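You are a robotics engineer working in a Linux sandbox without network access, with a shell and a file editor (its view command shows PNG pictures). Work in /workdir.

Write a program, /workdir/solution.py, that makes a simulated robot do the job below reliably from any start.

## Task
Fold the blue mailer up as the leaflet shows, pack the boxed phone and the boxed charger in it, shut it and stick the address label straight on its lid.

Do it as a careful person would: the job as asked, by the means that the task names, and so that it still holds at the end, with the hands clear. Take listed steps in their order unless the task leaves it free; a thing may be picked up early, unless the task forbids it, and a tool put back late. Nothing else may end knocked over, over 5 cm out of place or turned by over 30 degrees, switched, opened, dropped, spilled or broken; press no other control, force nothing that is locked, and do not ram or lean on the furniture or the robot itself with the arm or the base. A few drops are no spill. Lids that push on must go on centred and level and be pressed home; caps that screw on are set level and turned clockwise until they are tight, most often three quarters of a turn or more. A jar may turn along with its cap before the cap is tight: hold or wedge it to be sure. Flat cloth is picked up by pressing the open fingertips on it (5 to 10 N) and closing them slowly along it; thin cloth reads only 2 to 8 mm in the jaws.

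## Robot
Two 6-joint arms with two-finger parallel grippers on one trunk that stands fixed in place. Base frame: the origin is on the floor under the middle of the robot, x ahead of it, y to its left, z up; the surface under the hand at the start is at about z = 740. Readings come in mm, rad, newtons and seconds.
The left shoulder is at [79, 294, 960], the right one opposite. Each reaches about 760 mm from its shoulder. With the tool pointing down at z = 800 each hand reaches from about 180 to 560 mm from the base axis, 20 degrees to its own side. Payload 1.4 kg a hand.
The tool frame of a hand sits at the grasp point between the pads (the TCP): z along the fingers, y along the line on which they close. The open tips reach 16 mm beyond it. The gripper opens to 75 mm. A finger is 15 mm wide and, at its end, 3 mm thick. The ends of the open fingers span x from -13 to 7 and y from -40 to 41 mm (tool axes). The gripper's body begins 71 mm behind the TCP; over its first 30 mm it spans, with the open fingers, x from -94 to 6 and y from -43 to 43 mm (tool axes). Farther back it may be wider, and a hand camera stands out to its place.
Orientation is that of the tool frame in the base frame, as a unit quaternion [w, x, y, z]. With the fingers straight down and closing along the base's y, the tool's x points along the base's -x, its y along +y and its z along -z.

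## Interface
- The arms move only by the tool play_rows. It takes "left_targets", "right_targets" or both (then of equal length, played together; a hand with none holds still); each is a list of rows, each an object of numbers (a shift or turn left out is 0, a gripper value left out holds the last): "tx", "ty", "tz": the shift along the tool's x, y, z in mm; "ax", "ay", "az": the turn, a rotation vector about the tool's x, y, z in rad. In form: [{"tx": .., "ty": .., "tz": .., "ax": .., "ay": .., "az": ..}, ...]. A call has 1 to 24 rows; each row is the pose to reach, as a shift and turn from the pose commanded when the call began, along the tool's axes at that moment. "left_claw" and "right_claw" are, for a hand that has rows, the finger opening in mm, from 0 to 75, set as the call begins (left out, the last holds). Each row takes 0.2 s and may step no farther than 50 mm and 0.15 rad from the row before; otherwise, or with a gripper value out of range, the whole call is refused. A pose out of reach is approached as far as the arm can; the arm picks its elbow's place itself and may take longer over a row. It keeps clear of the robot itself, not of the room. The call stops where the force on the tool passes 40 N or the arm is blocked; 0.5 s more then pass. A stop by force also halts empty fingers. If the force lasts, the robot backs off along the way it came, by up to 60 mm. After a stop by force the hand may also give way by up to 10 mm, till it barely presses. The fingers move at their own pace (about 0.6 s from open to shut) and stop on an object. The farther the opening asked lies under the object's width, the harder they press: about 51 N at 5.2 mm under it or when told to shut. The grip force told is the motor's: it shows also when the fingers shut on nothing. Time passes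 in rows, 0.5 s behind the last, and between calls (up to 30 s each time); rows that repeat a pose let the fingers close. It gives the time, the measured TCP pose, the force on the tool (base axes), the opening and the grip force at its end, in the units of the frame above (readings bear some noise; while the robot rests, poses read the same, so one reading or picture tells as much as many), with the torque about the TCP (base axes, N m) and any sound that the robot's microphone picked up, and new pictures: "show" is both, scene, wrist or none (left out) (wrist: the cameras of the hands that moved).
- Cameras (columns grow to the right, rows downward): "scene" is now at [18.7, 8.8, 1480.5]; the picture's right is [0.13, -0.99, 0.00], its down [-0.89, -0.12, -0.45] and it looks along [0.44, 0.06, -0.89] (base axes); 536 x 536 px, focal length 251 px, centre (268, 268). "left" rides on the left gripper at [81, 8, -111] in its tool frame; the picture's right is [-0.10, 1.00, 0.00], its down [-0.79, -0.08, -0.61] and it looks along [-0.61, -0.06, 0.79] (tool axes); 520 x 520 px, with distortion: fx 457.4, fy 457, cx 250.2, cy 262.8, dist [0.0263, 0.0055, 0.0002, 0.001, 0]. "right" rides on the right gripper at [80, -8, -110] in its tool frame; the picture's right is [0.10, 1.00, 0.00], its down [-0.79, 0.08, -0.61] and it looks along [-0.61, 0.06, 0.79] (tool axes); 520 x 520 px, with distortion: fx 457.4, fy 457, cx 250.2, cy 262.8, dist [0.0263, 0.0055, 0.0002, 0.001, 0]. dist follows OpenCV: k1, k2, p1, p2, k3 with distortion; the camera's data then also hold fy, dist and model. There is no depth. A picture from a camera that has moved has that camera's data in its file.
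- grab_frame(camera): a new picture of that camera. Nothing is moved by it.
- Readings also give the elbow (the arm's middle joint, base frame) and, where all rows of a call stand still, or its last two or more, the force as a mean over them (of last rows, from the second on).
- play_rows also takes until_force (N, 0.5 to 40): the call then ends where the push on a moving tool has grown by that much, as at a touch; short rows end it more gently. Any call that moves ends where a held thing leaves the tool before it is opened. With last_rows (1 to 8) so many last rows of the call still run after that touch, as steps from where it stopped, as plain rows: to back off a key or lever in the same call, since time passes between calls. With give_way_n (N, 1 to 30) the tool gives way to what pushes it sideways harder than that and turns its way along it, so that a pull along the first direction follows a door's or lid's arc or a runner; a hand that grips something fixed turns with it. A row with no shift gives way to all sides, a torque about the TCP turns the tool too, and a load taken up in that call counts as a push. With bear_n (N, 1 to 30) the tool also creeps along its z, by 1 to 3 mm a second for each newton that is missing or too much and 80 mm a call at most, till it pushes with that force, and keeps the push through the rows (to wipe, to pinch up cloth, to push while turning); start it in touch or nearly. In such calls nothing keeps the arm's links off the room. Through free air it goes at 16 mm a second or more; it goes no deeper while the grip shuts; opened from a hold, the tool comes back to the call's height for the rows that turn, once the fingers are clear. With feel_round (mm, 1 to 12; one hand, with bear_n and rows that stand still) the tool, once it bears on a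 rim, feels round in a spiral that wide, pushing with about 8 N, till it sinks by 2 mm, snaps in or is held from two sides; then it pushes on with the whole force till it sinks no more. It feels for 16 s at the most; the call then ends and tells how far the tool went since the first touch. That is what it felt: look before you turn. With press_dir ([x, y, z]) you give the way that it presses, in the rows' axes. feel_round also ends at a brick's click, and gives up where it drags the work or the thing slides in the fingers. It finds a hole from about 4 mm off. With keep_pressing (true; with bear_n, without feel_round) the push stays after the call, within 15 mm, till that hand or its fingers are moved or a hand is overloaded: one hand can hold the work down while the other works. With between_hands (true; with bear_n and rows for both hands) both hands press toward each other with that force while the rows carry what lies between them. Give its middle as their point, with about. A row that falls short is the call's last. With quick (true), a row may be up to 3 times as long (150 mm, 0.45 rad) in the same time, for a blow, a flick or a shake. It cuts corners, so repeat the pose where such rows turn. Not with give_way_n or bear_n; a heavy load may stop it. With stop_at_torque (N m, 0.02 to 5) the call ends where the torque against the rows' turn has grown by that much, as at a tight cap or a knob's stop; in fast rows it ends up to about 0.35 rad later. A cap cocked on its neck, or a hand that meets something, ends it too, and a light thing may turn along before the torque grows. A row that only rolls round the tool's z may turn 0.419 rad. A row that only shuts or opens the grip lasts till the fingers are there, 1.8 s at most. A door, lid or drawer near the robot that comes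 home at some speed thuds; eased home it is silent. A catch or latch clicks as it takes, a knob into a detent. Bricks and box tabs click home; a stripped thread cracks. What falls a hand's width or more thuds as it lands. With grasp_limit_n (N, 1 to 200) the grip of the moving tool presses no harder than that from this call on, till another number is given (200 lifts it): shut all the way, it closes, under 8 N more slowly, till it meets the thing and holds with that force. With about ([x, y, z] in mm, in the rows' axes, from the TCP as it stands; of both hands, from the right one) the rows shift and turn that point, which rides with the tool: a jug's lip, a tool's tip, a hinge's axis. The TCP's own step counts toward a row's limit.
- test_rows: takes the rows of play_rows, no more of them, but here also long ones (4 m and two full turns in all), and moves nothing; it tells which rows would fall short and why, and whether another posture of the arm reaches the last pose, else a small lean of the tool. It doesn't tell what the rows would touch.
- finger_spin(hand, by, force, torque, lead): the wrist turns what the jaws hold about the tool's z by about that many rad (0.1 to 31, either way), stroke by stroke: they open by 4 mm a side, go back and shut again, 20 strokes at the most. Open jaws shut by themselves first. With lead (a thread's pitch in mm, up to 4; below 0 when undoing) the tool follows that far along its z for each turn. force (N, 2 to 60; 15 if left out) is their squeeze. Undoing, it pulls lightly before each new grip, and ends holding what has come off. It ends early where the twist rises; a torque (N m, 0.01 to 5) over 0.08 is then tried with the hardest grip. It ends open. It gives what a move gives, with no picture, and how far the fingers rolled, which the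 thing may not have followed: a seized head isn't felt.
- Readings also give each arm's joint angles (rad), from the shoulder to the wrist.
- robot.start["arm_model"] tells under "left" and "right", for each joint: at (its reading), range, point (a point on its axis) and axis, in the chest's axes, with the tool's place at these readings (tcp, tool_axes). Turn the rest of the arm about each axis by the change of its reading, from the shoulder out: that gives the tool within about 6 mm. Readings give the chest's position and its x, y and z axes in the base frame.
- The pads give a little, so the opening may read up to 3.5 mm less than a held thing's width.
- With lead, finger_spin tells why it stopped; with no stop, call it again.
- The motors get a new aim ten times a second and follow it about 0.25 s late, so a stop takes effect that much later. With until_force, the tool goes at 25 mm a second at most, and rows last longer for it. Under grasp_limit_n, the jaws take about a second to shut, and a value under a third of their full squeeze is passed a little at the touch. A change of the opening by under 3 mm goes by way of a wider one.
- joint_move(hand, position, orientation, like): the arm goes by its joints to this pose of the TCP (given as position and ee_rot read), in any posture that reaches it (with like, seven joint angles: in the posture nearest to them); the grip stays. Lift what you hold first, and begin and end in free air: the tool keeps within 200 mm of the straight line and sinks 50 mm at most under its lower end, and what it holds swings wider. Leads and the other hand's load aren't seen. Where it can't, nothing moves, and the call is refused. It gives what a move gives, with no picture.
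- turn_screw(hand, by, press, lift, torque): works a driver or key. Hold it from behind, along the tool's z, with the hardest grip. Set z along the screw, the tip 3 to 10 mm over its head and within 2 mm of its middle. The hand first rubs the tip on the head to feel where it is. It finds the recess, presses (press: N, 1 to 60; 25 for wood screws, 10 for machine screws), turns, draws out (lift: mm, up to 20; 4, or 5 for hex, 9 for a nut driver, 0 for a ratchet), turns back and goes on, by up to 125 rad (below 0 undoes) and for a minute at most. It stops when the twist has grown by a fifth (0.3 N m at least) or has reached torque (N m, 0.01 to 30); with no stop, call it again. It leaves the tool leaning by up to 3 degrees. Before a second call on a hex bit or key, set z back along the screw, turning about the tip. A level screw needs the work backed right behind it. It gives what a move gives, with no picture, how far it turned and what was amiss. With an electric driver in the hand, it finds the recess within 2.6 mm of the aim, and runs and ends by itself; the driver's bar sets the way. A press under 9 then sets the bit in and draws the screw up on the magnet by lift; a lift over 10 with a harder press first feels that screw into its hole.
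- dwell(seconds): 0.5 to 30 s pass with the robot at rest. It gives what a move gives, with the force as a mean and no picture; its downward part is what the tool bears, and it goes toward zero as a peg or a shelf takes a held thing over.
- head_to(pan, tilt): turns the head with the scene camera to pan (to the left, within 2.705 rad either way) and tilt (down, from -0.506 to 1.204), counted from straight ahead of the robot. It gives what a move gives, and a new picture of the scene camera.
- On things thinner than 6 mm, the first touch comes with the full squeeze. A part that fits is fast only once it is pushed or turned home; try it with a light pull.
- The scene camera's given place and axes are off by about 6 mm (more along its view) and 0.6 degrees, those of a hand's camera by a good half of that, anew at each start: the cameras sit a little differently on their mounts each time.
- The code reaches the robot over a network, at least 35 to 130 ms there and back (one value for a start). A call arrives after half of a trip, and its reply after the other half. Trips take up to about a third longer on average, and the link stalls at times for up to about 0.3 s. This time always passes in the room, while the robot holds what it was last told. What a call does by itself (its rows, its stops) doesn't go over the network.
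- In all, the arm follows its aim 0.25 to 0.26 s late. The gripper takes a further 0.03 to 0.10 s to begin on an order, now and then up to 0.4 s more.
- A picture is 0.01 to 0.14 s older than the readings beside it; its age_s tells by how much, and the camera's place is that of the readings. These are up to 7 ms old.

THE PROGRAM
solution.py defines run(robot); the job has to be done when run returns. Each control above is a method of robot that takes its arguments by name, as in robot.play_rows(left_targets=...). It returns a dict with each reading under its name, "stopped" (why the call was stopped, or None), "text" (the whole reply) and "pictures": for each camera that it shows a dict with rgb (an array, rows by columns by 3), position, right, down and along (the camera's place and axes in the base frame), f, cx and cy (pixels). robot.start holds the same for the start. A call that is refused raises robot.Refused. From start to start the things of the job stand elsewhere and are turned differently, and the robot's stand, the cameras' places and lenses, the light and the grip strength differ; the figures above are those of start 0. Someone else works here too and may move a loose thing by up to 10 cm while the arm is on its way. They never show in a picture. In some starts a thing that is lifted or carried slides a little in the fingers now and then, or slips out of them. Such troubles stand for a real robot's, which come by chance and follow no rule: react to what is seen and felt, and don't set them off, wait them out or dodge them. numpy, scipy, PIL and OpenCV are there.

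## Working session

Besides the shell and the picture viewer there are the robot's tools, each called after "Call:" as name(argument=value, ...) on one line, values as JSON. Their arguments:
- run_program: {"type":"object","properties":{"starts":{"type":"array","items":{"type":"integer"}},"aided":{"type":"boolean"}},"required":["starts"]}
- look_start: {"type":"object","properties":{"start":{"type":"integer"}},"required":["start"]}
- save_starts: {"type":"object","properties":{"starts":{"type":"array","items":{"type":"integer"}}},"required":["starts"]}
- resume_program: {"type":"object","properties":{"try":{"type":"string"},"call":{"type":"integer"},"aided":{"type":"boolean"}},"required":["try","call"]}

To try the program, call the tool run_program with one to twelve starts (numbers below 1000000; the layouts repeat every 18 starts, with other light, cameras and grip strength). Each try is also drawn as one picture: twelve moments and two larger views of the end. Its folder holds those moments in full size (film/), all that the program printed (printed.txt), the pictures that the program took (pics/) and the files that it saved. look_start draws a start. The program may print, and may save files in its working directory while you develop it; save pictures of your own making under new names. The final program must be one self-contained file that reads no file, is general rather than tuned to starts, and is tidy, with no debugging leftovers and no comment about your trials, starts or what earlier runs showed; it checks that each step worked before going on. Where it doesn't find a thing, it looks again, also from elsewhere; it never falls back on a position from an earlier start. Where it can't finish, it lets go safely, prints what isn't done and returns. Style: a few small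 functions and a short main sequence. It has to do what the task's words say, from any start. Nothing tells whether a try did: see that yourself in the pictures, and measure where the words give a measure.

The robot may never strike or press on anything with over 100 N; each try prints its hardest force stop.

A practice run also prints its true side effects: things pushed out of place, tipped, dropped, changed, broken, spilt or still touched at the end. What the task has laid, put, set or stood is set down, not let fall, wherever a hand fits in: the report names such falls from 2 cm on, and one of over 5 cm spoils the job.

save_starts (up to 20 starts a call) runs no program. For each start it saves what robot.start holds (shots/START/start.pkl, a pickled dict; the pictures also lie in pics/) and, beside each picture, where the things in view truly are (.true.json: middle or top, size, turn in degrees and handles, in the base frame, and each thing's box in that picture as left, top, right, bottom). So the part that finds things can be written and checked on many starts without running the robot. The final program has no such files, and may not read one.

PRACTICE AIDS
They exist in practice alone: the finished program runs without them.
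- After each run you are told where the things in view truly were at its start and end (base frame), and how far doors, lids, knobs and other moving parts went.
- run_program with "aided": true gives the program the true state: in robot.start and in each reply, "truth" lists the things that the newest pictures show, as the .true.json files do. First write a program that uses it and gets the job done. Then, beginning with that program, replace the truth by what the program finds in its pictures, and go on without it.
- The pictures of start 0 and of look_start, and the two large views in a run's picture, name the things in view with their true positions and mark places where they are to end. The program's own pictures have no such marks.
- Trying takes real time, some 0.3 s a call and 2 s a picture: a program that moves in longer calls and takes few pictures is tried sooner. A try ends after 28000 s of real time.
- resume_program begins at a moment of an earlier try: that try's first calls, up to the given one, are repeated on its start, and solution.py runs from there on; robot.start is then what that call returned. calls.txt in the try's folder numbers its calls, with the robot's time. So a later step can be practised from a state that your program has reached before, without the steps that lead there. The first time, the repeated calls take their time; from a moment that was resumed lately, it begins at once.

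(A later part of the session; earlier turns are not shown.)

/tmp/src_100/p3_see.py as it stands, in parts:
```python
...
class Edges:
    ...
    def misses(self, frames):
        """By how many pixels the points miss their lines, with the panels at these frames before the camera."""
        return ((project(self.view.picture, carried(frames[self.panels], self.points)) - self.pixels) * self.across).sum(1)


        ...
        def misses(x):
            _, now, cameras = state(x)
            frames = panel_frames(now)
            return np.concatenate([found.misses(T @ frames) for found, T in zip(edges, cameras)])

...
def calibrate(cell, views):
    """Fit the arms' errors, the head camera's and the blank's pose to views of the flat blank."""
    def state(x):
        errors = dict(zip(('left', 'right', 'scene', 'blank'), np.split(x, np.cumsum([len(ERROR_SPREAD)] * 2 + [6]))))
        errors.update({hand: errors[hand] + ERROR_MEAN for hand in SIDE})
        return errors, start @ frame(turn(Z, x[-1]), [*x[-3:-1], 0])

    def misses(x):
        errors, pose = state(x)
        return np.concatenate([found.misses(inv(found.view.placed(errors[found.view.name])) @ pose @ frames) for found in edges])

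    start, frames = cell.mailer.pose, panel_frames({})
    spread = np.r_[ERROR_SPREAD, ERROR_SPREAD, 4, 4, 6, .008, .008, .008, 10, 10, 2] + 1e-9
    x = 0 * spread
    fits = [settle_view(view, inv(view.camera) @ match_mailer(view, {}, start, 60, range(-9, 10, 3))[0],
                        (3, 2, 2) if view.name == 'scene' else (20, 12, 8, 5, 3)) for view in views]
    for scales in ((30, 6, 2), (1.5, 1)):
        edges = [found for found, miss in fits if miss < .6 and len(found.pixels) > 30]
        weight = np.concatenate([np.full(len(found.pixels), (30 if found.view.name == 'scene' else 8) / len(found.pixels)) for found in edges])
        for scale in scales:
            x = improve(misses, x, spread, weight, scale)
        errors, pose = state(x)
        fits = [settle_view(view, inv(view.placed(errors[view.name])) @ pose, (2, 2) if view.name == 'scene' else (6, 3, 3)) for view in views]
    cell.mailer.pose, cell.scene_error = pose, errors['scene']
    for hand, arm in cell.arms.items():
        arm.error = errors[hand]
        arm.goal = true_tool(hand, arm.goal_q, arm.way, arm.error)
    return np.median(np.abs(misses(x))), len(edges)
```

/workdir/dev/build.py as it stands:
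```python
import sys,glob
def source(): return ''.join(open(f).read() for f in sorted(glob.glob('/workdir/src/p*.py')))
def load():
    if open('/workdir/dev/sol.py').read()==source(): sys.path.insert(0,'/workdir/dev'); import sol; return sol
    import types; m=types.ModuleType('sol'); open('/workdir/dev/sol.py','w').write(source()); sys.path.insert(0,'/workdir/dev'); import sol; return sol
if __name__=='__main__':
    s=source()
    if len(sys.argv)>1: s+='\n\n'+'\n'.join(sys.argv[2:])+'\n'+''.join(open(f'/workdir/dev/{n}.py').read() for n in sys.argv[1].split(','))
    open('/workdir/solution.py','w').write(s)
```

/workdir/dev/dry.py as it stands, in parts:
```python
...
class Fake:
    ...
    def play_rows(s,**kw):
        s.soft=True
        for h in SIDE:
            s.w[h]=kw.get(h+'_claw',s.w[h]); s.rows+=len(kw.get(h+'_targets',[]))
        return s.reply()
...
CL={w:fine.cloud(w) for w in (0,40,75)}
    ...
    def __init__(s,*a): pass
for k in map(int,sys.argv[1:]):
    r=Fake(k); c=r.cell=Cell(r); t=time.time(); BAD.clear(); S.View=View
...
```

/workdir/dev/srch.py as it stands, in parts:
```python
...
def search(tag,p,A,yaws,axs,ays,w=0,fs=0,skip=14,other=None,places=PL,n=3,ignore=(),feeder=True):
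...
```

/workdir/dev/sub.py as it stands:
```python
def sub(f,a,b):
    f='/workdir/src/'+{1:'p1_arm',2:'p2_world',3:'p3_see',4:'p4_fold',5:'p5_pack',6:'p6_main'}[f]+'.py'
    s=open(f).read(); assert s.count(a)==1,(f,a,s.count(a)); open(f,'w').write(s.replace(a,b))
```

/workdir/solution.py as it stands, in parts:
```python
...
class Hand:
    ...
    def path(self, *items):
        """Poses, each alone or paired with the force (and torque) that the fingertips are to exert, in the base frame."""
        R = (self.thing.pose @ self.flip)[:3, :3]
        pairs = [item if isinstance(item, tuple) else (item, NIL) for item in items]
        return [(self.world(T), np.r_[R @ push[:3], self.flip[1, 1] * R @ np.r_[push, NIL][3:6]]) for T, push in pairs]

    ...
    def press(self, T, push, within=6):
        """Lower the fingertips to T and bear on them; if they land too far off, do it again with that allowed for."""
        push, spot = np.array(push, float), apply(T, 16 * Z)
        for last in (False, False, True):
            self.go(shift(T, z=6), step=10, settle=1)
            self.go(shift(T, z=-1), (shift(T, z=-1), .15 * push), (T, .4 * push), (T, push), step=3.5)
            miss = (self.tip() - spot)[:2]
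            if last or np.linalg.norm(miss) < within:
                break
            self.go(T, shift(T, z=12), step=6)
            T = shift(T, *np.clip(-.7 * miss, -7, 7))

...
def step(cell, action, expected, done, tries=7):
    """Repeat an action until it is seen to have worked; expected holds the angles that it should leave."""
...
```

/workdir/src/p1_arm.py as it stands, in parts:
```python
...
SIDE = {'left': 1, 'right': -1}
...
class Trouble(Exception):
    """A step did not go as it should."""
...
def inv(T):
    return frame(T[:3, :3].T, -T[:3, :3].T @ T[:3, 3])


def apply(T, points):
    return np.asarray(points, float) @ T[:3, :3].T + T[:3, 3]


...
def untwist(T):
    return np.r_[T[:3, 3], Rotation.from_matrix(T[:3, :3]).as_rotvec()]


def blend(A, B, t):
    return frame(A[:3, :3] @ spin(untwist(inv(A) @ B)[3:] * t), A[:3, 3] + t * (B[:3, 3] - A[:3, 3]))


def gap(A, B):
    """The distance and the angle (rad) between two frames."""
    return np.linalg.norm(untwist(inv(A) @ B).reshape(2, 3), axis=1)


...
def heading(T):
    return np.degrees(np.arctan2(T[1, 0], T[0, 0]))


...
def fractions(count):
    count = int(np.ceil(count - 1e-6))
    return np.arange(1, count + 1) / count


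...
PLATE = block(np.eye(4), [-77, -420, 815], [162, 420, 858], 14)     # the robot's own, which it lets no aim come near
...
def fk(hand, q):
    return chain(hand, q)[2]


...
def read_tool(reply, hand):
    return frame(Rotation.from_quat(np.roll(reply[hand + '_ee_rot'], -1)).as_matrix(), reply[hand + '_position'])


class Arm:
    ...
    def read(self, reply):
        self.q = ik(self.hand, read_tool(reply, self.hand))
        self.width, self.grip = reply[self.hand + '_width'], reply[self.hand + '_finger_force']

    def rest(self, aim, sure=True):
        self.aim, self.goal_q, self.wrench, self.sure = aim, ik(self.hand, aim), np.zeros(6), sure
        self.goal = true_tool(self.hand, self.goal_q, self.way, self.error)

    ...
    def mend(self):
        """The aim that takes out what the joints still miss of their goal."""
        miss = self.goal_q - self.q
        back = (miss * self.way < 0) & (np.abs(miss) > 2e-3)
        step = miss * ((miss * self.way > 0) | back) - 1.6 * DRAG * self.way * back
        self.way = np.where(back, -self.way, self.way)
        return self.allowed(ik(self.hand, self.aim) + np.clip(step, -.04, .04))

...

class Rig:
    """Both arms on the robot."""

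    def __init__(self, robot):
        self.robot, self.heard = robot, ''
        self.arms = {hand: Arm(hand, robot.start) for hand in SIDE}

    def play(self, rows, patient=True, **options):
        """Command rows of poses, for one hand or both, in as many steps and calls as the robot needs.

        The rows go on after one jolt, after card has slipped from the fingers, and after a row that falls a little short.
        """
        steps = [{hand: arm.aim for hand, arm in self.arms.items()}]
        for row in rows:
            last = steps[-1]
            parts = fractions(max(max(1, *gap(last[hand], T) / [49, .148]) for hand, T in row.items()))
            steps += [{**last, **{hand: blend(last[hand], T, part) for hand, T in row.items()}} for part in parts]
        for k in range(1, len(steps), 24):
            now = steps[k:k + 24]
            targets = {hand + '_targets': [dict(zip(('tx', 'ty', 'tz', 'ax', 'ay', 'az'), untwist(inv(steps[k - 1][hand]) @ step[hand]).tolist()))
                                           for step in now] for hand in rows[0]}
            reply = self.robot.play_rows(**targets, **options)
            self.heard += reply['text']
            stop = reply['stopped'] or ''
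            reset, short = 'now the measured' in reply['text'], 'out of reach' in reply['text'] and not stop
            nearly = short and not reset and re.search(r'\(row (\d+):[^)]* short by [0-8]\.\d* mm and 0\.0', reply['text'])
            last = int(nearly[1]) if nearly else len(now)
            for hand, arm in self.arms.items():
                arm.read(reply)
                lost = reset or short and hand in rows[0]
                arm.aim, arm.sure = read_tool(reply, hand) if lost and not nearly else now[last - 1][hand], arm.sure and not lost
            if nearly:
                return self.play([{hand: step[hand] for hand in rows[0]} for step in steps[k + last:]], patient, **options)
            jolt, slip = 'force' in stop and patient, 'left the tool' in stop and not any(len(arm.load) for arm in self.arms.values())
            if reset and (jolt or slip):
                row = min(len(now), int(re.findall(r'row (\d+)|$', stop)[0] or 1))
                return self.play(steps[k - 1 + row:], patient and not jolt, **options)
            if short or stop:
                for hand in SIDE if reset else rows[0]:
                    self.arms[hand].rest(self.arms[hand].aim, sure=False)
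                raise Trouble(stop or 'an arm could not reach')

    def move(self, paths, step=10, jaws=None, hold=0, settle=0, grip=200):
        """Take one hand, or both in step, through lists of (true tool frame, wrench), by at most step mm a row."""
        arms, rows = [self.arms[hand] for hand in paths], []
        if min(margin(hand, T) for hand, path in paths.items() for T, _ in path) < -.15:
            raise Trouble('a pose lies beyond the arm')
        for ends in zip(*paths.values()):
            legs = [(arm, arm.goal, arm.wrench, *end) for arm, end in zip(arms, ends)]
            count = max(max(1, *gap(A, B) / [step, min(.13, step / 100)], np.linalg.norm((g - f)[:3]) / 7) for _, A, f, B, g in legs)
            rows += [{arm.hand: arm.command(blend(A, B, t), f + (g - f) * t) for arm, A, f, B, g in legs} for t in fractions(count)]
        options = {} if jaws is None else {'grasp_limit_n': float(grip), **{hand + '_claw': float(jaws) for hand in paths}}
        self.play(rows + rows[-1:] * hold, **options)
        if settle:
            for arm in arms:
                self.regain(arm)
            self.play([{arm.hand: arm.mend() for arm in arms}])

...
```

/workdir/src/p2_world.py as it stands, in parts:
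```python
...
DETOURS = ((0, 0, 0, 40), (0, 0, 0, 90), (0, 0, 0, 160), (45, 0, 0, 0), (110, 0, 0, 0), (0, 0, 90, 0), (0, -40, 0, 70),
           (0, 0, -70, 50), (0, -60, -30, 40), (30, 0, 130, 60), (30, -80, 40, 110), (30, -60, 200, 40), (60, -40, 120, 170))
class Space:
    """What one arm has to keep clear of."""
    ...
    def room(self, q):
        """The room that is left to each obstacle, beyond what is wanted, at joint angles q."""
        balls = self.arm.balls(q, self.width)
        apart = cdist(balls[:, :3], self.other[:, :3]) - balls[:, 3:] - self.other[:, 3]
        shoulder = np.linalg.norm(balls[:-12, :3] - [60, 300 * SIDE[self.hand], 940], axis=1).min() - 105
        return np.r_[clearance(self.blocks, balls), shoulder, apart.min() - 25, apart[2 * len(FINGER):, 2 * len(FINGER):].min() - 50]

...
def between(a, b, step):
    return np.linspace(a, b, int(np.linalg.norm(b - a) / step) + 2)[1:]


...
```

```bash
cd /workdir; cat > /tmp/e.py <<'EOF'
import sys,re
sys.path.insert(0,'/workdir/dev')
from sub import sub
p='/workdir/src/p1_arm.py'; s=open(p).read()
a=s.index("    def play(self, rows"); b=s.index("    def move(self, paths")
s=s[:a]+'''    def play(self, rows, patient=True, **options):
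        """Command rows of poses, for one hand or both, in as many calls as the robot needs.

        The rows go on after one jolt, after card has slipped from the fingers, and after a row that falls a little short.
        """
        steps = in_steps({hand: arm.aim for hand, arm in self.arms.items()}, rows)
        for k in range(1, len(steps), 24):
            now = steps[k:k + 24]
            targets = {hand + '_targets': [as_row(steps[k - 1][hand], step[hand]) for step in now] for hand in rows[0]}
            reply = self.robot.play_rows(**targets, **options)
            self.heard += reply['text']
            stop = reply['stopped'] or ''
            reset, short = 'now the measured' in reply['text'], 'out of reach' in reply['text'] and not stop
            nearly = short and not reset and re.search(r'\\(row (\\d+):[^)]* short by [0-8]\\.\\d* mm and 0\\.0', reply['text'])
            last = int(nearly[1]) if nearly else len(now)
            for hand, arm in self.arms.items():
                arm.read(reply)
                lost = reset or short and hand in rows[0]
                arm.aim, arm.sure = read_tool(reply, hand) if lost and not nearly else now[last - 1][hand], arm.sure and not lost
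            jolt, slip = 'force' in stop and patient, 'left the tool' in stop and not any(len(arm.load) for arm in self.arms.values())
            if nearly:
                return self.play([{hand: step[hand] for hand in rows[0]} for step in steps[k + last:]], patient, **options)
            if reset and (jolt or slip):
                row = min(len(now), int(re.findall(r'row (\\d+)|$', stop)[0] or 1))
                return self.play(steps[k - 1 + row:], patient and not jolt, **options)
            if short or stop:
                for hand in SIDE if reset else rows[0]:
                    self.arms[hand].rest(self.arms[hand].aim, sure=False)
                raise Trouble(stop or 'an arm could not reach')

'''+s[b:]
s=s.replace('''class Rig:
''','''def in_steps(aims, rows):
    """The aims of both hands, and those after each of the short steps that lead through the rows."""
    steps = [aims]
    for row in rows:
        last = steps[-1]
        parts = fractions(max(max(1, *gap(last[hand], T) / [49, .148]) for hand, T in row.items()))
        steps += [{**last, **{hand: blend(last[hand], T, part) for hand, T in row.items()}} for part in parts]
    return steps


def as_row(start, T):
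    return dict(zip(('tx', 'ty', 'tz', 'ax', 'ay', 'az'), untwist(inv(start) @ T).tolist()))


class Rig:
''')
open(p,'w').write(s)
import glob
for f in glob.glob('/workdir/src/p*.py'):
    s=open(f).read(); s=s.replace('settle=1','settle=True').replace('settle=0','settle=False'); open(f,'w').write(s)
sub(3,"""
    return np.median(np.abs(misses(x))), len(edges)""","")
EOF
python3 /tmp/e.py; tail -3 src/p3_see.py | cat -A | tail -3 | cut -c1-120; python3 dev/build.py; python3 -m pyflakes solution.py 2>&1 | head; python3 - <<'EOF'
import ast,re
s=open('/workdir/solution.py').read(); t=ast.parse(s)
names=[]
for n in ast.walk(t):
    if isinstance(n,(ast.FunctionDef,ast.ClassDef)): names.append(n.name)
for n in t.body:
    if isinstance(n,ast.Assign):
        for x in ast.walk(n.targets[0]):
            if isinstance(x,ast.Name): names.append(x.id)
for n in set(names):
    if len(re.findall(r'\b'+n+r'\b',s))<2: print('unused',n)
print(max(map(len,s.split('\n'))), sum(len(l)>140 for l in s.split('\n')), len(s.split('\n')))
EOF
cd dev; python3 -c "import build; build.load()"; (python3 dry.py 3 9 > /tmp/d1.txt 2>&1 &  python3 dry.py 15 5 > /tmp/d2.txt 2>&1; wait); cat /tmp/d1.txt /tmp/d2.txt | cut -c1-170
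```

```text
    for hand, arm in cell.arms.items():$
        arm.error = errors[hand]$
        arm.goal = true_tool(hand, arm.goal_q, arm.way, arm.error)$
python3.13: No module named pyflakes
unused run
149 8 1888
start 3 [380.3  48. ] -6 -> [363.8 -13.5] corner [985.3  68. ] front 210 leaflet 665
prepared 56 619 4s
calls 547 rows 4311 30s
   stand_by:949 l T tuck:-41 lid:-14
   stand_by:949 r T tuck:-20
   slide_mailer:1111 l T LABEL:12 feeder:-21 label:-16 ('wing', 1):-14
   slide_mailer:1111 r T phone:-9
   slide_mailer:1113 l LABEL:23 feeder:-9
   fold_back:1252 l T tuck:-10
   hold:1058 r T back:-35
   right_wall:1294 l T lid:-10 tuck:-21 ('wing', 1):-10
   hold:1058 l T tuck:-23 lid:-15 ('wing', 1):-10 ('front ear', 1):-32 back:-32
   fold_ear:1280 r wallR:-8
   right_wall:1294 r T tuck:-20
   fold_side:1400 r T tuck:-20
   pack:1610 r T lid:-35
   set_down:1592 r T phone:-13 tuck:-35 lid:-35
   shut_lid:1483 r T back:-43
   take_label:1670 l label:-23
   take_label:1671 l label:-31 feeder:-10
   take_label:1672 l label:-36
   take_label:1674 l label:-36
   take_label:1675 l label:-24
start 9 [325.9  35.5] -30 -> [356.9 -29.2] corner [938.4  33. ] front 201 leaflet 636
prepared 63 715 5s
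calls 565 rows 4594 32s
   stand_by:949 l T tuck:-41 lid:-14
   stand_by:949 r T tuck:-20
   slide_good:1566 r wallR:-9
   slide_mailer:1111 l T feeder:-19 ('wing', 1):-13
   slide_mailer:1118 l LABEL:22
   fold_back:1252 l T tuck:-10
   hold:1058 r T back:-35
   right_wall:1294 l T lid:-10 tuck:-21 ('wing', 1):-10
   hold:1058 l T tuck:-23 lid:-15 ('wing', 1):-10 ('front ear', 1):-32 back:-32
   fold_ear:1278 r T wallR:-10
   right_wall:1294 r T tuck:-20
   raise_side:1350 l LABEL:16 label:-19
   raise_side:1351 l LABEL:23 label:-11
   fold_side:1400 r T tuck:-20
   pack:1610 r T lid:-35
   set_down:1592 r T phone:-13 tuck:-35 lid:-35
   shut_lid:1483 r T back:-43
   take_label:1670 l label:-23
   take_label:1671 l label:-31 feeder:-10
   take_label:1672 l label:-36
   take_label:1674 l label:-36
   take_label:1675 l label:-24
start 15 [294.4  96.8] 37 -> [307.4  40. ] corner [899.4  76.8] front 189 leaflet 589
prepared 63 670 4s
calls 579 rows 4682 33s
   stand_by:949 l T tuck:-40 lid:-14
   stand_by:949 r T tuck:-20
   slide_mailer:1111 l T LABEL:16 feeder:-20
   raise_back:1184 r T plate:-9
   raise_back:1185 r plate:-9
   raise_back:1186 r plate:-9
   hold:1058 r T back:-35
   fold_back:1252 l T wallL:-8 tuck:-12
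   fold_back:1253 l leaflet:-9
   fold_ear:1278 l T LABEL:20 ('wing', 1):-20 reach:0.05 wallL:-10
   right_wall:1294 l T ('wing', 1):-10 lid:-10 tuck:-21
   hold:1058 l T tuck:-23 lid:-15 ('wing', 1):-10 ('front ear', 1):-33 back:-32
   fold_ear:1280 r wallR:-9
   right_wall:1294 r T tuck:-20
   fold_side:1400 r T tuck:-20
   pack:1610 r T lid:-35 reach:0.05
   pack:1614 r plate:-8
   pack:1615 r plate:-8
   set_down:1592 r T phone:-13 tuck:-35 lid:-35
   fold_wing:1438 r T wallR:-9
   shut_lid:1483 r T back:-43
   take_label:1670 l label:-28
   take_label:1671 l feeder:-15 label:-36
   take_label:1672 l feeder:-10 label:-35
   take_label:1674 l label:-36 feeder:-9
   take_label:1675 l label:-23
start 5 [406.5 110.7] -30 -> [357.  65.] corner [996.5 180.7] front 221 leaflet 686
prepared 55 669 4s
calls 551 rows 4476 31s
   stand_by:949 l T tuck:-40 lid:-14
   stand_by:949 r T tuck:-20
   slide_good:1566 r wallR:-8
   slide_mailer:1111 l T ('wing', 1):-12
   slide_mailer:1111 r T ('wing', -1):-12
   fold_back:1252 l T tuck:-10
   hold:1058 r T back:-35
   fold_ear:1278 l T ('wing', 1):-12
   right_wall:1294 l T tuck:-21 lid:-10 ('wing', 1):-10
   hold:1058 l T tuck:-23 lid:-15 ('wing', 1):-10 ('front ear', 1):-33 back:-32
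   fold_ear:1280 r wallR:-8
   right_wall:1294 r T tuck:-20
   raise_side:1349 r T phone:-11
   fold_side:1400 r T tuck:-20
   pack:1610 r T lid:-35 other:-31
   set_down:1592 r T phone:-13 tuck:-35 lid:-35
   fold_wing:1438 r T wallR:-9
   shut_lid:1483 r T back:-43
   take_label:1670 l label:-23
   take_label:1671 l label:-31 feeder:-10
   take_label:1672 l label:-36
   take_label:1674 l label:-36
   take_label:1675 l label:-24
```

```bash
cd /workdir/dev; cat > /tmp/dr.py <<'EOF'
import sys,os
os.environ['N']='0'
src=open('/workdir/dev/dry.py').read()
a=src.index('for k in map(int')
sys.path.insert(0,'/workdir/dev')
exec(src[:a])
_route=Space.route
def route(self,start,goal):
    n=_route(self,start,goal)
    if self.hand=='left' and any(f.name=='slide_mailer' for f in traceback.extract_stack()):
        print('feeder',c.feeder[:3,3],heading(c.feeder))
        for a,b in zip(n,n[1:]):
            for q in between(a,b,.08):
                T=fk('left',q); w=min(CL,key=lambda w:abs(w-self.width))
                d=[np.linalg.norm(np.maximum(np.abs(apply(inv(c.feeder)@T,CL[w]))-[40,30,0],0),axis=1) for w in (0,75)]
                print(apply(T,16*Z), T[:3,2].round(2), [round(x.min()) for x in d], CL[75][d[1].argmin()], self.room(q)[6:8])
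            print('--')
    return n
Space.route=route
exec(src[a:])
EOF
python3 /tmp/dr.py 3 15 | cut -c1-170
```

```text
start 3 [380.3  48. ] -6 -> [363.8 -13.5] corner [985.3  68. ] front 210 leaflet 665
feeder [479.9 360.  815. ] -11.0
[396.5 242.  961.8] [-0.  -0.3 -0.9] [174, 171] [ 6.  40.5 16. ] [143.5 138.8]
[395.8 243.1 950.5] [-0.  -0.3 -0.9] [165, 159] [ 6.  40.5 16. ] [131.5 127.5]
[394.8 244.1 939.3] [-0.  -0.3 -0.9] [155, 148] [ 6.  40.5 16. ] [119.8 116.6]
[393.4 245.1 928.2] [-0.  -0.3 -1. ] [147, 138] [ 6.  40.5 16. ] [108.4 106.2]
[391.6 246.  917.3] [-0.  -0.3 -1. ] [139, 127] [ 6.  40.5 16. ] [97.4 96.2]
[389.5 246.9 906.5] [-0.  -0.2 -1. ] [131, 118] [ 6.  40.5 16. ] [86.9 86.8]
[387.  247.8 895.9] [-0.  -0.2 -1. ] [125, 108] [ 6.  40.5 16. ] [77.1 78. ]
[384.2 248.6 885.4] [-0.  -0.2 -1. ] [119, 100] [ 6.  40.5 16. ] [67.9 69.8]
[381.1 249.5 875.2] [-0.  -0.2 -1. ] [114, 92] [ 6.  40.5 16. ] [59.7 62.5]
[377.6 250.3 865.1] [-0.  -0.2 -1. ] [111, 85] [ 6.  40.5 16. ] [52.7 56.2]
[373.8 251.1 855.1] [-0.  -0.1 -1. ] [108, 80] [ 6.  40.5 16. ] [47.2 51.1]
[369.8 252.  845.4] [-0.  -0.1 -1. ] [107, 76] [ 6.  40.5 16. ] [43.6 47.6]
[365.4 252.8 835.9] [-0.  -0.1 -1. ] [107, 73] [ 6.  40.5 16. ] [42.1 45.4]
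[360.8 253.7 826.6] [-0.  -0.1 -1. ] [108, 73] [ 6.  40.5 16. ] [42.4 43.8]
[355.9 254.7 817.5] [-0. -0. -1.] [109, 73] [ 6.  43.6 -1.9] [43.7 42.8]
[350.7 255.6 808.6] [-0. -0. -1.] [107, 74] [ 6.  44.3 -6.4] [43.6 43.5]
[345.4 256.7 800. ] [ 0. -0. -1.] [101, 77] [  3.1  45.3 -12.2] [45.1 44.8]
--
[358.2 261.5 793.2] [ 0. -0. -1.] [90, 63] [  3.1  45.8 -14.8] [30.8 31.5]
[370.6 266.9 785.8] [ 0. -0. -1.] [78, 49] [  6.   49.8 -31.2] [17.1 18.7]
[382.7 272.9 777.8] [ 0. -0. -1.] [64, 35] [  6.   49.8 -31.2] [2.5 6.4]
[394.3 279.5 769.2] [ 0. -0. -1.] [50, 23] [  6.   49.8 -31.2] [-11.4  -5.1]
[405.4 286.7 760. ] [ 0. -0. -1.] [37, 12] [  6.   55.  -44.9] [-21.2 -16.5]
--
prepared 56 619 3s
calls 56 rows 619 3s
   slide_mailer:1111 l T LABEL:12 feeder:-21 label:-16
   slide_mailer:1113 l LABEL:23 feeder:-9
start 15 [294.4  96.8] 37 -> [307.4  40. ] corner [899.4  76.8] front 189 leaflet 589
feeder [289.2 405.6 815. ] 34.0
[313.1 289.3 962.1] [ 0.  -0.4 -0.9] [162, 157] [  6.  -40.5  16. ] [141.2 123.6]
[315.  288.8 950.9] [ 0.  -0.3 -0.9] [153, 148] [  6.  -40.5  16. ] [131.4 114.8]
[316.5 288.2 939.8] [ 0.  -0.3 -0.9] [145, 139] [  6.  -40.5  16. ] [122.  106.3]
[317.5 287.4 928.7] [ 0.  -0.3 -0.9] [136, 131] [  6.  -40.5  16. ] [113.   98.3]
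[318.  286.5 917.8] [ 0.  -0.3 -0.9] [128, 123] [  6.  -37.5  16. ] [104.5  90.9]
[318.1 285.5 906.9] [ 0.  -0.3 -0.9] [120, 116] [  6.  -37.5  16. ] [96.5 84.1]
[317.7 284.5 896.1] [ 0.  -0.3 -1. ] [113, 109] [  6.  -37.5  16. ] [89.3 78. ]
[317.  283.3 885.5] [ 0.  -0.3 -1. ] [106, 103] [  6.  -37.5  16. ] [81.1 72.9]
[315.7 282.1 875. ] [ 0.  -0.3 -1. ] [100, 98] [  6.  -37.5  16. ] [73.1 68.7]
[314.1 280.9 864.7] [ 0.  -0.3 -1. ] [95, 95] [  6.  -37.5  16. ] [65.6 65.6]
[312.  279.6 854.6] [ 0.  -0.2 -1. ] [90, 92] [  6.  -37.5  16. ] [58.7 63.6]
[309.5 278.4 844.7] [ 0.  -0.2 -1. ] [87, 91] [  6.  -37.5  16. ] [52.5 62.9]
[306.7 277.1 835. ] [ 0.  -0.2 -1. ] [84, 90] [  6.  -37.5  16. ] [47.1 63.3]
[303.4 275.9 825.5] [ 0.1 -0.2 -1. ] [82, 88] [ 6.  37.5  4.8] [42.6 59.7]
[299.8 274.6 816.3] [ 0.1 -0.2 -1. ] [80, 84] [ 6.  37.5 -2.6] [38.8 55.3]
[295.8 273.5 807.4] [ 0.1 -0.2 -1. ] [78, 80] [  6.   37.5 -13.8] [33.5 48.2]
[291.5 272.3 798.7] [ 0.1 -0.2 -1. ] [75, 75] [  6.   37.5 -17.5] [29.2 40.8]
[286.9 271.3 790.3] [ 0.1 -0.2 -1. ] [73, 71] [  6.   37.5 -25. ] [26.3 34.5]
[282.  270.3 782.2] [ 0.1 -0.2 -1. ] [67, 67] [  6.   37.5 -29.1] [22.4 29.8]
[276.7 269.4 774.5] [ 0.1 -0.2 -1. ] [63, 62] [  6.   44.2 -37.3] [20.  26.8]
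[271.3 268.6 767.1] [ 0.1 -0.1 -1. ] [61, 57] [  6.   55.  -44.9] [17.3 25.9]
[265.6 267.9 760. ] [ 0.1 -0.1 -1. ] [58, 51] [  6.   56.8 -49.7] [14.7 24. ]
--
prepared 63 670 4s
calls 63 rows 670 4s
```

```bash
cd /workdir; rm -rf /tmp/src_101; cp -r src /tmp/src_101
python3 dev/build.py h
```

```text
(no output)
```

Call:
run_program(starts=[145,148,149,150,151,152,153,154,157,159,160,167], aided=true)

```text
start 145: the program ran to its end; ended at 1539 s after 790 calls; force stops 3, the hardest at 40 N; side effects: none; picture: runs/101_start145/film.png
truly, at the start (base frame, mm): blue mailer middle [463.0, 248.0, 741.0], turned -98.0 degrees; boxed phone middle [478.0, -124.0, 749.0], turned -39.0 degrees; blue mailer inside top [467.0, 248.0, 743.0], turned -98.0 degrees; boxed charger middle [563.0, 17.0, 750.0], turned 147.0 degrees; address label middle [390.0, 582.0, 815.0], turned -79.0 degrees; blue mailer front wall middle [381.0, 259.0, 741.0], turned to 0.0 degrees (shut 90.0, open 0.0); blue mailer left front ear middle [398.0, 371.0, 741.0], turned to -0.0 degrees (shut 90.0, open 0.0); blue mailer right inner wall middle [437.0, 56.0, 741.0], turned to -0.0 degrees (shut 90.0, open 0.0); blue mailer right front ear middle [367.0, 148.0, 741.0], turned to -0.0 degrees (shut 90.0, open 0.0); blue mailer right wall top middle [441.0, 90.0, 741.0], turned to -0.0 degrees (shut 90.0, open 0.0); blue mailer right outer wall middle [446.0, 124.0, 741.0], turned to -0.0 degrees (shut 90.0, open 0.0); blue mailer left outer wall middle [480.0, 372.0, 741.0], turned to 0.0 degrees (shut 90.0, open 0.0); blue mailer left wall top middle [485.0, 407.0, 741.0], turned to -0.0 degrees (shut 90.0, open 0.0); blue mailer right back ear middle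 [529.0, 126.0, 741.0], turned to 0.0 degrees (shut 90.0, open 0.0); blue mailer back wall middle [546.0, 237.0, 741.0], turned to -0.0 degrees (shut 90.0, open 0.0); blue mailer left back ear middle [559.0, 349.0, 742.0], turned to 0.0 degrees (shut 90.0, open 0.0)
truly, at the end (base frame, mm): blue mailer middle [346.0, 116.0, 741.0], turned -108.0 degrees; address label middle [342.0, 96.0, 804.0], turned -107.0 degrees; blue mailer left wall top middle [374.0, 202.0, 805.0], turned to 82.1 degrees (shut 90.0, open 0.0); blue mailer left front ear middle [343.0, 212.0, 774.0], turned to 89.4 degrees (shut 90.0, open 0.0); blue mailer left lid wing middle [373.0, 194.0, 779.0], turned to 89.1 degrees (shut 90.0, open 0.0); blue mailer left inner wall middle [373.0, 198.0, 775.0], turned to 97.2 degrees (shut 90.0, open 0.0); blue mailer left outer wall middle [375.0, 205.0, 773.0], turned to 89.6 degrees (shut 90.0, open 0.0); blue mailer lid middle [346.0, 116.0, 802.0], turned to 91.4 degrees (shut 90.0, open 0.0); blue mailer front wall middle [293.0, 133.0, 772.0], turned to 83.0 degrees (shut 90.0, open 0.0); blue mailer tuck flap middle [299.0, 131.0, 772.0], turned to 88.0 degrees (shut 90.0, open 0.0); blue mailer right wall top middle [318.0, 30.0, 805.0], turned to 86.9 degrees (shut 90.0, open 0.0); blue mailer back wall middle [394.0, 100.0, 773.0], turned to 91.2 degrees (shut 90.0, open 0.0); blue mailer right front ear middle [287.0, 40.0, 774.0], turned to 89.7 degrees (shut 90.0, open 0.0); blue mailer right inner wall middle [319.0, 34.0, 774.0], turned to 92.5 degrees (shut 90.0, open 0.0); blue mailer right outer wall middle [317.0, 27.0, 773.0], turned to 89.6 degrees (shut 90.0, open 0.0); label feeder middle [432.0, 590.0, 777.0], turned -79.0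 degrees
truly, parts that move: blue mailer front wall turns from 90 (shut) to 0 (open) degrees: 0 at the start, 0 to 146.9 on the way, 83 at the end; blue mailer left front ear turns from 90 (shut) to 0 (open) degrees: -0 at the start, -22.6 to 172 on the way, 89.4 at the end; blue mailer right inner wall turns from 90 (shut) to 0 (open) degrees: -0 at the start, -0.1 to 109.1 on the way, 92.5 at the end; blue mailer right front ear turns from 90 (shut) to 0 (open) degrees: -0 at the start, -22.6 to 172 on the way, 89.7 at the end; blue mailer right wall top turns from 90 (shut) to 0 (open) degrees: -0 at the start, -0.5 to 88.4 on the way, 86.9 at the end; blue mailer right outer wall turns from 90 (shut) to 0 (open) degrees: -0 at the start, -0.8 to 92 on the way, 89.6 at the end; blue mailer left outer wall turns from 90 (shut) to 0 (open) degrees: 0 at the start, 0 to 91.6 on the way, 89.6 at the end; blue mailer left wall top turns from 90 (shut) to 0 (open) degrees: -0 at the start, -1.6 to 92.4 on the way, 82.1 at the end
END 790 M[346 116 -18.1] F=83 lfe=89 ri=92 rfe=90 rt=87 ro=90 lo=90 lt=82 rbe=90 B=91 lbe=90 rw=89 li=97 Lid=91 Tk=88 lw=89

start 148: the program ran to its end; ended at 1997 s after 1097 calls; force stops 2, the hardest at 40 N; side effects: none; picture: runs/101_start148/film.png
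truly, at the start (base frame, mm): blue mailer middle [440.0, -14.0, 741.0], turned -105.0 degrees; boxed phone middle [364.0, -302.0, 749.0], turned 64.0 degrees; blue mailer inside top [444.0, -15.0, 743.0], turned -105.0 degrees; boxed charger middle [546.0, -330.0, 750.0], turned -28.0 degrees; address label middle [462.0, 419.0, 815.0], turned -104.0 degrees; blue mailer left front ear middle [391.0, 116.0, 741.0], turned to -0.0 degrees (shut 90.0, open 0.0); blue mailer right inner wall middle [388.0, -201.0, 741.0], turned to -0.0 degrees (shut 90.0, open 0.0); blue mailer front wall middle [360.0, 8.0, 741.0], turned to 0.0 degrees (shut 90.0, open 0.0); blue mailer right wall top middle [397.0, -168.0, 741.0], turned to -0.0 degrees (shut 90.0, open 0.0); blue mailer right outer wall middle [407.0, -134.0, 741.0], turned to -0.0 degrees (shut 90.0, open 0.0); blue mailer right front ear middle [331.0, -101.0, 741.0], turned to -0.0 degrees (shut 90.0, open 0.0); blue mailer left outer wall middle [473.0, 107.0, 741.0], turned to -0.0 degrees (shut 90.0, open 0.0); blue mailer left wall top middle [482.0, 140.0, 741.0], turned to -0.0 degrees (shut 90.0, open 0.0); blue mailer left inner wall middle [491.0, 173.0, 741.0], turned to -0.0 degrees (shut 90.0, open 0.0); blue mailer right back ear middle [489.0, -144.0, 741.0], turned to 0.0 degrees (shut 90.0, open 0.0); blue mailer left back ear middle [548.0, 73.0, 741.0], turned to 0.0 degrees (shut 90.0, open 0.0)
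truly, at the end (base frame, mm): blue mailer middle [369.0, 33.0, 741.0], turned -110.0 degrees; address label middle [365.0, 16.0, 804.0], turned -109.0 degrees; blue mailer left wall top middle [400.0, 117.0, 804.0], turned to 94.7 degrees (shut 90.0, open 0.0); blue mailer left front ear middle [370.0, 128.0, 773.0], turned to 89.4 degrees (shut 90.0, open 0.0); blue mailer right wall top middle [339.0, -52.0, 805.0], turned to 82.3 degrees (shut 90.0, open 0.0); blue mailer left outer wall middle [401.0, 121.0, 773.0], turned to 89.6 degrees (shut 90.0, open 0.0); blue mailer left lid wing middle [399.0, 110.0, 779.0], turned to 89.0 degrees (shut 90.0, open 0.0); blue mailer left inner wall middle [399.0, 114.0, 773.0], turned to 84.6 degrees (shut 90.0, open 0.0); blue mailer front wall middle [318.0, 51.0, 773.0], turned to 85.0 degrees (shut 90.0, open 0.0); blue mailer right outer wall middle [337.0, -55.0, 773.0], turned to 89.6 degrees (shut 90.0, open 0.0); blue mailer tuck flap middle [323.0, 49.0, 772.0], turned to 88.0 degrees (shut 90.0, open 0.0); blue mailer right front ear middle [309.0, -41.0, 773.0], turned to 89.4 degrees (shut 90.0, open 0.0); blue mailer right lid wing middle [343.0, -45.0, 779.0], turned to 89.1 degrees (shut 90.0, open 0.0); blue mailer right inner wall middle [340.0, -49.0, 775.0], turned to 96.9 degrees (shut 90.0, open 0.0); blue mailer lid middle [369.0, 33.0, 802.0], turned to 91.4 degrees (shut 90.0, open 0.0); label feeder middle [504.0, 409.0, 777.0], turned -104.0 degrees
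truly, parts that move: blue mailer left front ear turns from 90 (shut) to 0 (open) degrees: -0 at the start, -34.1 to 166.2 on the way, 89.4 at the end; blue mailer right inner wall turns from 90 (shut) to 0 (open) degrees: -0 at the start, -0.2 to 109 on the way, 96.9 at the end; blue mailer front wall turns from 90 (shut) to 0 (open) degrees: 0 at the start, 0 to 151.1 on the way, 85 at the end; blue mailer right wall top turns from 90 (shut) to 0 (open) degrees: -0 at the start, -0.6 to 91.4 on the way, 82.3 at the end; blue mailer right outer wall turns from 90 (shut) to 0 (open) degrees: -0 at the start, -0.8 to 90.4 on the way, 89.6 at the end; blue mailer right front ear turns from 90 (shut) to 0 (open) degrees: -0 at the start, -34.1 to 171.5 on the way, 89.4 at the end; blue mailer left outer wall turns from 90 (shut) to 0 (open) degrees: -0 at the start, -0 to 90.4 on the way, 89.6 at the end; blue mailer left wall top turns from 90 (shut) to 0 (open) degrees: -0 at the start, -1.5 to 96.5 on the way, 94.7 at the end
END 1097 M[369 33 -19.8] lfe=89 ri=97 F=85 rt=82 ro=90 rfe=89 lo=90 lt=95 li=85 rbe=90 lbe=90 rw=89 B=91 Lid=91 lw=89 Tk=88

start 149: the program ran to its end; ended at 1701 s after 941 calls; force stops 1, the hardest at 40 N; side effects: none; picture: runs/101_start149/film.png
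truly, at the start (base frame, mm): blue mailer middle [419.0, 102.0, 741.0], turned -121.0 degrees; boxed phone middle [368.0, -188.0, 749.0], turned 177.0 degrees; blue mailer inside top [423.0, 100.0, 743.0], turned -121.0 degrees; boxed charger middle [546.0, -204.0, 750.0], turned 47.0 degrees; address label middle [375.0, 544.0, 815.0], turned -94.0 degrees; blue mailer right inner wall middle [320.0, -65.0, 741.0], turned to -0.0 degrees (shut 90.0, open 0.0); blue mailer front wall middle [348.0, 144.0, 741.0], turned to 0.0 degrees (shut 90.0, open 0.0); blue mailer right wall top middle [338.0, -35.0, 741.0], turned to -0.0 degrees (shut 90.0, open 0.0); blue mailer left front ear middle [407.0, 240.0, 741.0], turned to -0.0 degrees (shut 90.0, open 0.0); blue mailer right outer wall middle [355.0, -5.0, 741.0], turned to -0.0 degrees (shut 90.0, open 0.0); blue mailer right front ear middle [292.0, 47.0, 741.0], turned to -0.0 degrees (shut 90.0, open 0.0); blue mailer left outer wall middle [483.0, 210.0, 741.0], turned to -0.0 degrees (shut 90.0, open 0.0); blue mailer right back ear middle [432.0, -36.0, 741.0], turned to 0.0 degrees (shut 90.0, open 0.0); blue mailer left wall top middle [501.0, 239.0, 741.0], turned to -0.0 degrees (shut 90.0, open 0.0); blue mailer left inner wall middle [518.0, 269.0, 741.0], turned to -0.0 degrees (shut 90.0, open 0.0); blue mailer back wall middle [491.0, 60.0, 741.0], turned to -0.0 degrees (shut 90.0, open 0.0)
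truly, at the end (base frame, mm): blue mailer middle [354.0, 66.0, 741.0], turned -88.0 degrees; boxed phone middle [350.0, 63.0, 752.0], turned -178.0 degrees; blue mailer inside top [358.0, 66.0, 743.0], turned -88.0 degrees; boxed charger middle [351.0, 63.0, 772.0], turned -177.0 degrees; address label middle [375.0, 544.0, 815.0], turned -94.0 degrees; blue mailer right lid wing middle [406.0, -21.0, 858.0], turned to 73.1 degrees (shut 90.0, open 0.0); blue mailer left lid wing middle [398.0, 149.0, 858.0], turned to 91.4 degrees (shut 90.0, open 0.0); blue mailer tuck flap middle [424.0, 69.0, 927.0], turned to 36.9 degrees (shut 90.0, open 0.0); blue mailer right wall top middle [357.0, -24.0, 805.0], turned to 84.4 degrees (shut 90.0, open 0.0); blue mailer left wall top middle [350.0, 156.0, 805.0], turned to 90.2 degrees (shut 90.0, open 0.0); blue mailer right outer wall middle [357.0, -27.0, 773.0], turned to 89.5 degrees (shut 90.0, open 0.0); blue mailer right back ear middle [389.0, -23.0, 774.0], turned to 89.4 degrees (shut 90.0, open 0.0); blue mailer left back ear middle [382.0, 157.0, 774.0], turned to 89.4 degrees (shut 90.0, open 0.0); blue mailer right inner wall middle [357.0, -20.0, 775.0], turned to 94.9 degrees (shut 90.0, open 0.0); blue mailer left outer wall middle [350.0, 160.0, 773.0], turned to 89.5 degrees (shut 90.0, open 0.0); blue mailer right front ear middle [325.0, -25.0, 774.0], turned to 89.4 degrees (shut 90.0, open 0.0)
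truly, parts that move: blue mailer right inner wall turns from 90 (shut) to 0 (open) degrees: -0 at the start, -0.2 to 102.7 on the way, 94.9 at the end; blue mailer front wall turns from 90 (shut) to 0 (open) degrees: 0 at the start, 0 to 148.5 on the way, 83.6 at the end; blue mailer right wall top turns from 90 (shut) to 0 (open) degrees: -0 at the start, -1.7 to 92.2 on the way, 84.4 at the end; blue mailer left front ear turns from 90 (shut) to 0 (open) degrees: -0 at the start, -25.3 to 172 on the way, 89.4 at the end; blue mailer right outer wall turns from 90 (shut) to 0 (open) degrees: -0 at the start, -0.6 to 91.6 on the way, 89.5 at the end; blue mailer right front ear turns from 90 (shut) to 0 (open) degrees: -0 at the start, -25.3 to 172 on the way, 89.4 at the end; blue mailer left outer wall turns from 90 (shut) to 0 (open) degrees: -0 at the start, -0 to 91 on the way, 89.5 at the end; blue mailer right back ear turns from 90 (shut) to 0 (open) degrees: 0 at the start, -32.1 to 172 on the way, 89.4 at the end
shut the lid FAILED Trouble('it does not work') 941 M[354 66 2.0] ri=95 F=84 rt=84 lfe=89 ro=90 rfe=89 lo=90 rbe=89 lt=90 li=89 B=84 rw=73 Lid=-7 lbe=89 Tk=37 lw=91

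start 150: the program ran to its end; ended at 1462 s after 796 calls; force stops 1, the hardest at 40 N; side effects: none; picture: runs/101_start150/film.png
truly, at the start (base frame, mm): blue mailer middle [364.0, 65.0, 741.0], turned -57.0 degrees; boxed phone middle [240.0, -214.0, 749.0], turned -38.0 degrees; blue mailer inside top [367.0, 67.0, 743.0], turned -57.0 degrees; boxed charger middle [351.0, -260.0, 750.0], turned 174.0 degrees; address label middle [397.0, 407.0, 815.0], turned -68.0 degrees; blue mailer left outer wall middle [296.0, 169.0, 741.0], turned to -0.0 degrees (shut 90.0, open 0.0); blue mailer left wall top middle [277.0, 199.0, 741.0], turned to -0.0 degrees (shut 90.0, open 0.0); blue mailer left front ear middle [234.0, 114.0, 741.0], turned to -0.0 degrees (shut 90.0, open 0.0); blue mailer left inner wall middle [258.0, 227.0, 741.0], turned to -0.0 degrees (shut 90.0, open 0.0); blue mailer left back ear middle [371.0, 203.0, 741.0], turned to 0.0 degrees (shut 90.0, open 0.0); blue mailer right front ear middle [357.0, -74.0, 741.0], turned to -0.0 degrees (shut 90.0, open 0.0); blue mailer front wall middle [295.0, 19.0, 741.0], turned to 0.0 degrees (shut 90.0, open 0.0); blue mailer back wall middle [434.0, 110.0, 741.0], turned to -0.0 degrees (shut 90.0, open 0.0); blue mailer left lid wing middle [444.0, 242.0, 741.0], turned to 0.0 degrees (shut 90.0, open 0.0); blue mailer right outer wall middle [432.0, -40.0, 741.0], turned to -0.0 degrees (shut 90.0, open 0.0); blue mailer right wall top middle [451.0, -69.0, 741.0], turned to -0.0 degrees (shut 90.0, open 0.0)
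truly, at the end (base frame, mm): blue mailer middle [357.0, 54.0, 741.0], turned -93.0 degrees; address label middle [361.0, 32.0, 804.0], turned -93.0 degrees; blue mailer left wall top middle [362.0, 144.0, 804.0], turned to 93.8 degrees (shut 90.0, open 0.0); blue mailer left front ear middle [330.0, 146.0, 773.0], turned to 89.4 degrees (shut 90.0, open 0.0); blue mailer left outer wall middle [362.0, 147.0, 773.0], turned to 89.6 degrees (shut 90.0, open 0.0); blue mailer left lid wing middle [363.0, 136.0, 779.0], turned to 89.0 degrees (shut 90.0, open 0.0); blue mailer left inner wall middle [362.0, 140.0, 773.0], turned to 85.5 degrees (shut 90.0, open 0.0); label feeder middle [437.0, 423.0, 777.0], turned -68.0 degrees; blue mailer lid middle [357.0, 54.0, 802.0], turned to 91.4 degrees (shut 90.0, open 0.0); blue mailer front wall middle [303.0, 57.0, 773.0], turned to 84.8 degrees (shut 90.0, open 0.0); blue mailer tuck flap middle [308.0, 57.0, 772.0], turned to 88.0 degrees (shut 90.0, open 0.0); blue mailer right wall top middle [353.0, -36.0, 805.0], turned to 84.8 degrees (shut 90.0, open 0.0); blue mailer right front ear middle [321.0, -34.0, 773.0], turned to 89.4 degrees (shut 90.0, open 0.0); blue mailer right outer wall middle [352.0, -39.0, 773.0], turned to 89.6 degrees (shut 90.0, open 0.0); blue mailer right inner wall middle [353.0, -32.0, 774.0], turned to 94.5 degrees (shut 90.0, open 0.0); blue mailer back wall middle [408.0, 51.0, 773.0], turned to 91.2 degrees (shut 90.0, open 0.0)
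truly, parts that move: blue mailer left outer wall turns from 90 (shut) to 0 (open) degrees: -0 at the start, -0 to 90.4 on the way, 89.6 at the end; blue mailer left wall top turns from 90 (shut) to 0 (open) degrees: -0 at the start, -1.6 to 94.1 on the way, 93.8 at the end; blue mailer left front ear turns from 90 (shut) to 0 (open) degrees: -0 at the start, -32.4 to 166.1 on the way, 89.4 at the end; blue mailer left inner wall turns from 90 (shut) to 0 (open) degrees: -0 at the start, -0 to 109.3 on the way, 85.5 at the end; blue mailer left back ear turns from 90 (shut) to 0 (open) degrees: 0 at the start, -27.1 to 172 on the way, 89.5 at the end; blue mailer right front ear turns from 90 (shut) to 0 (open) degrees: -0 at the start, -32.4 to 170.2 on the way, 89.4 at the end; blue mailer front wall turns from 90 (shut) to 0 (open) degrees: 0 at the start, 0 to 150.8 on the way, 84.8 at the end; blue mailer back wall turns from 90 (shut) to 0 (open) degrees: -0 at the start, -0.3 to 147.9 on the way, 91.2 at the end
END 796 M[357 54 -3.1] lo=90 lt=94 lfe=89 li=86 lbe=90 rfe=89 F=85 B=91 lw=89 ro=90 rt=85 ri=94 rbe=90 Lid=91 rw=89 Tk=88

start 151: the program ran to its end; ended at 1514 s after 775 calls; force stops 0; side effects: none; picture: runs/101_start151/film.png
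truly, at the start (base frame, mm): blue mailer middle [420.0, 10.0, 741.0], turned -79.0 degrees; boxed phone middle [402.0, -365.0, 749.0], turned 33.0 degrees; blue mailer inside top [424.0, 11.0, 743.0], turned -79.0 degrees; boxed charger middle [501.0, -314.0, 750.0], turned -18.0 degrees; address label middle [353.0, 388.0, 815.0], turned -109.0 degrees; blue mailer left front ear middle [320.0, 106.0, 741.0], turned to -0.0 degrees (shut 90.0, open 0.0); blue mailer left outer wall middle [398.0, 133.0, 741.0], turned to -0.0 degrees (shut 90.0, open 0.0); blue mailer front wall middle [339.0, -5.0, 741.0], turned to 0.0 degrees (shut 90.0, open 0.0); blue mailer left wall top middle [391.0, 167.0, 741.0], turned to -0.0 degrees (shut 90.0, open 0.0); blue mailer left inner wall middle [385.0, 200.0, 741.0], turned to -0.0 degrees (shut 90.0, open 0.0); blue mailer left back ear middle [480.0, 136.0, 741.0], turned to 0.0 degrees (shut 90.0, open 0.0); blue mailer right front ear middle [361.0, -116.0, 741.0], turned to -0.0 degrees (shut 90.0, open 0.0); blue mailer back wall middle [502.0, 25.0, 741.0], turned to -0.0 degrees (shut 90.0, open 0.0); blue mailer right outer wall middle [443.0, -113.0, 741.0], turned to -0.0 degrees (shut 90.0, open 0.0); blue mailer right wall top middle [450.0, -147.0, 741.0], turned to -0.0 degrees (shut 90.0, open 0.0); blue mailer right inner wall middle [456.0, -181.0, 741.0], turned to -0.0 degrees (shut 90.0, open 0.0)
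truly, at the end (base frame, mm): blue mailer middle [247.0, 5.0, 741.0], turned -73.0 degrees; boxed phone middle [247.0, 1.0, 752.0], turned -163.0 degrees; boxed charger middle [248.0, 1.0, 772.0], turned 17.0 degrees; address label middle [353.0, 388.0, 815.0], turned -109.0 degrees; blue mailer right lid wing middle [271.0, -74.0, 827.0], turned to 88.5 degrees (shut 90.0, open 0.0); blue mailer left lid wing middle [223.0, 84.0, 827.0], turned to 88.6 degrees (shut 90.0, open 0.0); blue mailer right wall top middle [273.0, -82.0, 804.0], turned to 90.7 degrees (shut 90.0, open 0.0); blue mailer tuck flap middle [206.0, -8.0, 882.0], turned to 44.7 degrees (shut 90.0, open 0.0); blue mailer left wall top middle [221.0, 91.0, 805.0], turned to 86.7 degrees (shut 90.0, open 0.0); blue mailer right front ear middle [242.0, -91.0, 774.0], turned to 89.4 degrees (shut 90.0, open 0.0); blue mailer right outer wall middle [274.0, -85.0, 773.0], turned to 89.6 degrees (shut 90.0, open 0.0); blue mailer right inner wall middle [271.0, -78.0, 774.0], turned to 88.7 degrees (shut 90.0, open 0.0); blue mailer lid middle [264.0, 10.0, 842.0], turned to 39.5 degrees (shut 90.0, open 0.0); blue mailer left outer wall middle [220.0, 94.0, 773.0], turned to 89.6 degrees (shut 90.0, open 0.0); blue mailer left inner wall middle [222.0, 87.0, 774.0], turned to 92.6 degrees (shut 90.0, open 0.0); blue mailer left front ear middle [190.0, 82.0, 774.0], turned to 89.4 degrees (shut 90.0, open 0.0)
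truly, parts that move: blue mailer left front ear turns from 90 (shut) to 0 (open) degrees: -0 at the start, -24.9 to 172 on the way, 89.4 at the end; blue mailer left outer wall turns from 90 (shut) to 0 (open) degrees: -0 at the start, -0 to 91.8 on the way, 89.6 at the end; blue mailer front wall turns from 90 (shut) to 0 (open) degrees: 0 at the start, 0 to 148.4 on the way, 83.7 at the end; blue mailer left wall top turns from 90 (shut) to 0 (open) degrees: -0 at the start, -1.6 to 93 on the way, 86.7 at the end; blue mailer left inner wall turns from 90 (shut) to 0 (open) degrees: -0 at the start, -0 to 106.3 on the way, 92.6 at the end; blue mailer left back ear turns from 90 (shut) to 0 (open) degrees: 0 at the start, -28.1 to 172 on the way, 89.5 at the end; blue mailer right front ear turns from 90 (shut) to 0 (open) degrees: -0 at the start, -24.9 to 172 on the way, 89.4 at the end; blue mailer back wall turns from 90 (shut) to 0 (open) degrees: -0 at the start, -1.3 to 148.5 on the way, 91.2 at the end
shut the lid FAILED Trouble('it does not work') 775 M[247 5 17.0] lfe=89 lo=90 F=84 lt=87 li=93 lbe=90 rfe=89 B=91 ro=90 rt=91 ri=89 rbe=90 rw=88 lw=89 Lid=40 Tk=45

start 152: the program ran to its end; ended at 979 s after 585 calls; force stops 0; side effects: none; picture: runs/101_start152/film.png
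truly, at the start (base frame, mm): blue mailer middle [440.0, 92.0, 741.0], turned -70.0 degrees; boxed phone middle [627.0, -104.0, 749.0], turned -108.0 degrees; blue mailer inside top [443.0, 93.0, 743.0], turned -70.0 degrees; boxed charger middle [430.0, -237.0, 750.0], turned 1.0 degrees; address label middle [416.0, 495.0, 815.0], turned -69.0 degrees; blue mailer right front ear middle [402.0, -42.0, 742.0], turned to -0.0 degrees (shut 90.0, open 0.0); blue mailer left front ear middle [324.0, 169.0, 741.0], turned to -0.0 degrees (shut 90.0, open 0.0); blue mailer left wall top middle [385.0, 242.0, 741.0], turned to 0.0 degrees (shut 90.0, open 0.0); blue mailer left outer wall middle [397.0, 209.0, 741.0], turned to 0.0 degrees (shut 90.0, open 0.0); blue mailer left inner wall middle [373.0, 274.0, 741.0], turned to 0.0 degrees (shut 90.0, open 0.0); blue mailer front wall middle [362.0, 63.0, 742.0], turned to 0.0 degrees (shut 90.0, open 0.0); blue mailer left back ear middle [478.0, 225.0, 741.0], turned to 0.0 degrees (shut 90.0, open 0.0); blue mailer right outer wall middle [482.0, -26.0, 742.0], turned to -0.0 degrees (shut 90.0, open 0.0); blue mailer right wall top middle [494.0, -59.0, 742.0], turned to -0.0 degrees (shut 90.0, open 0.0); blue mailer right inner wall middle [506.0, -90.0, 742.0], turned to -0.0 degrees (shut 90.0, open 0.0); blue mailer back wall middle [518.0, 120.0, 741.0], turned to 0.0 degrees (shut 90.0, open 0.0)
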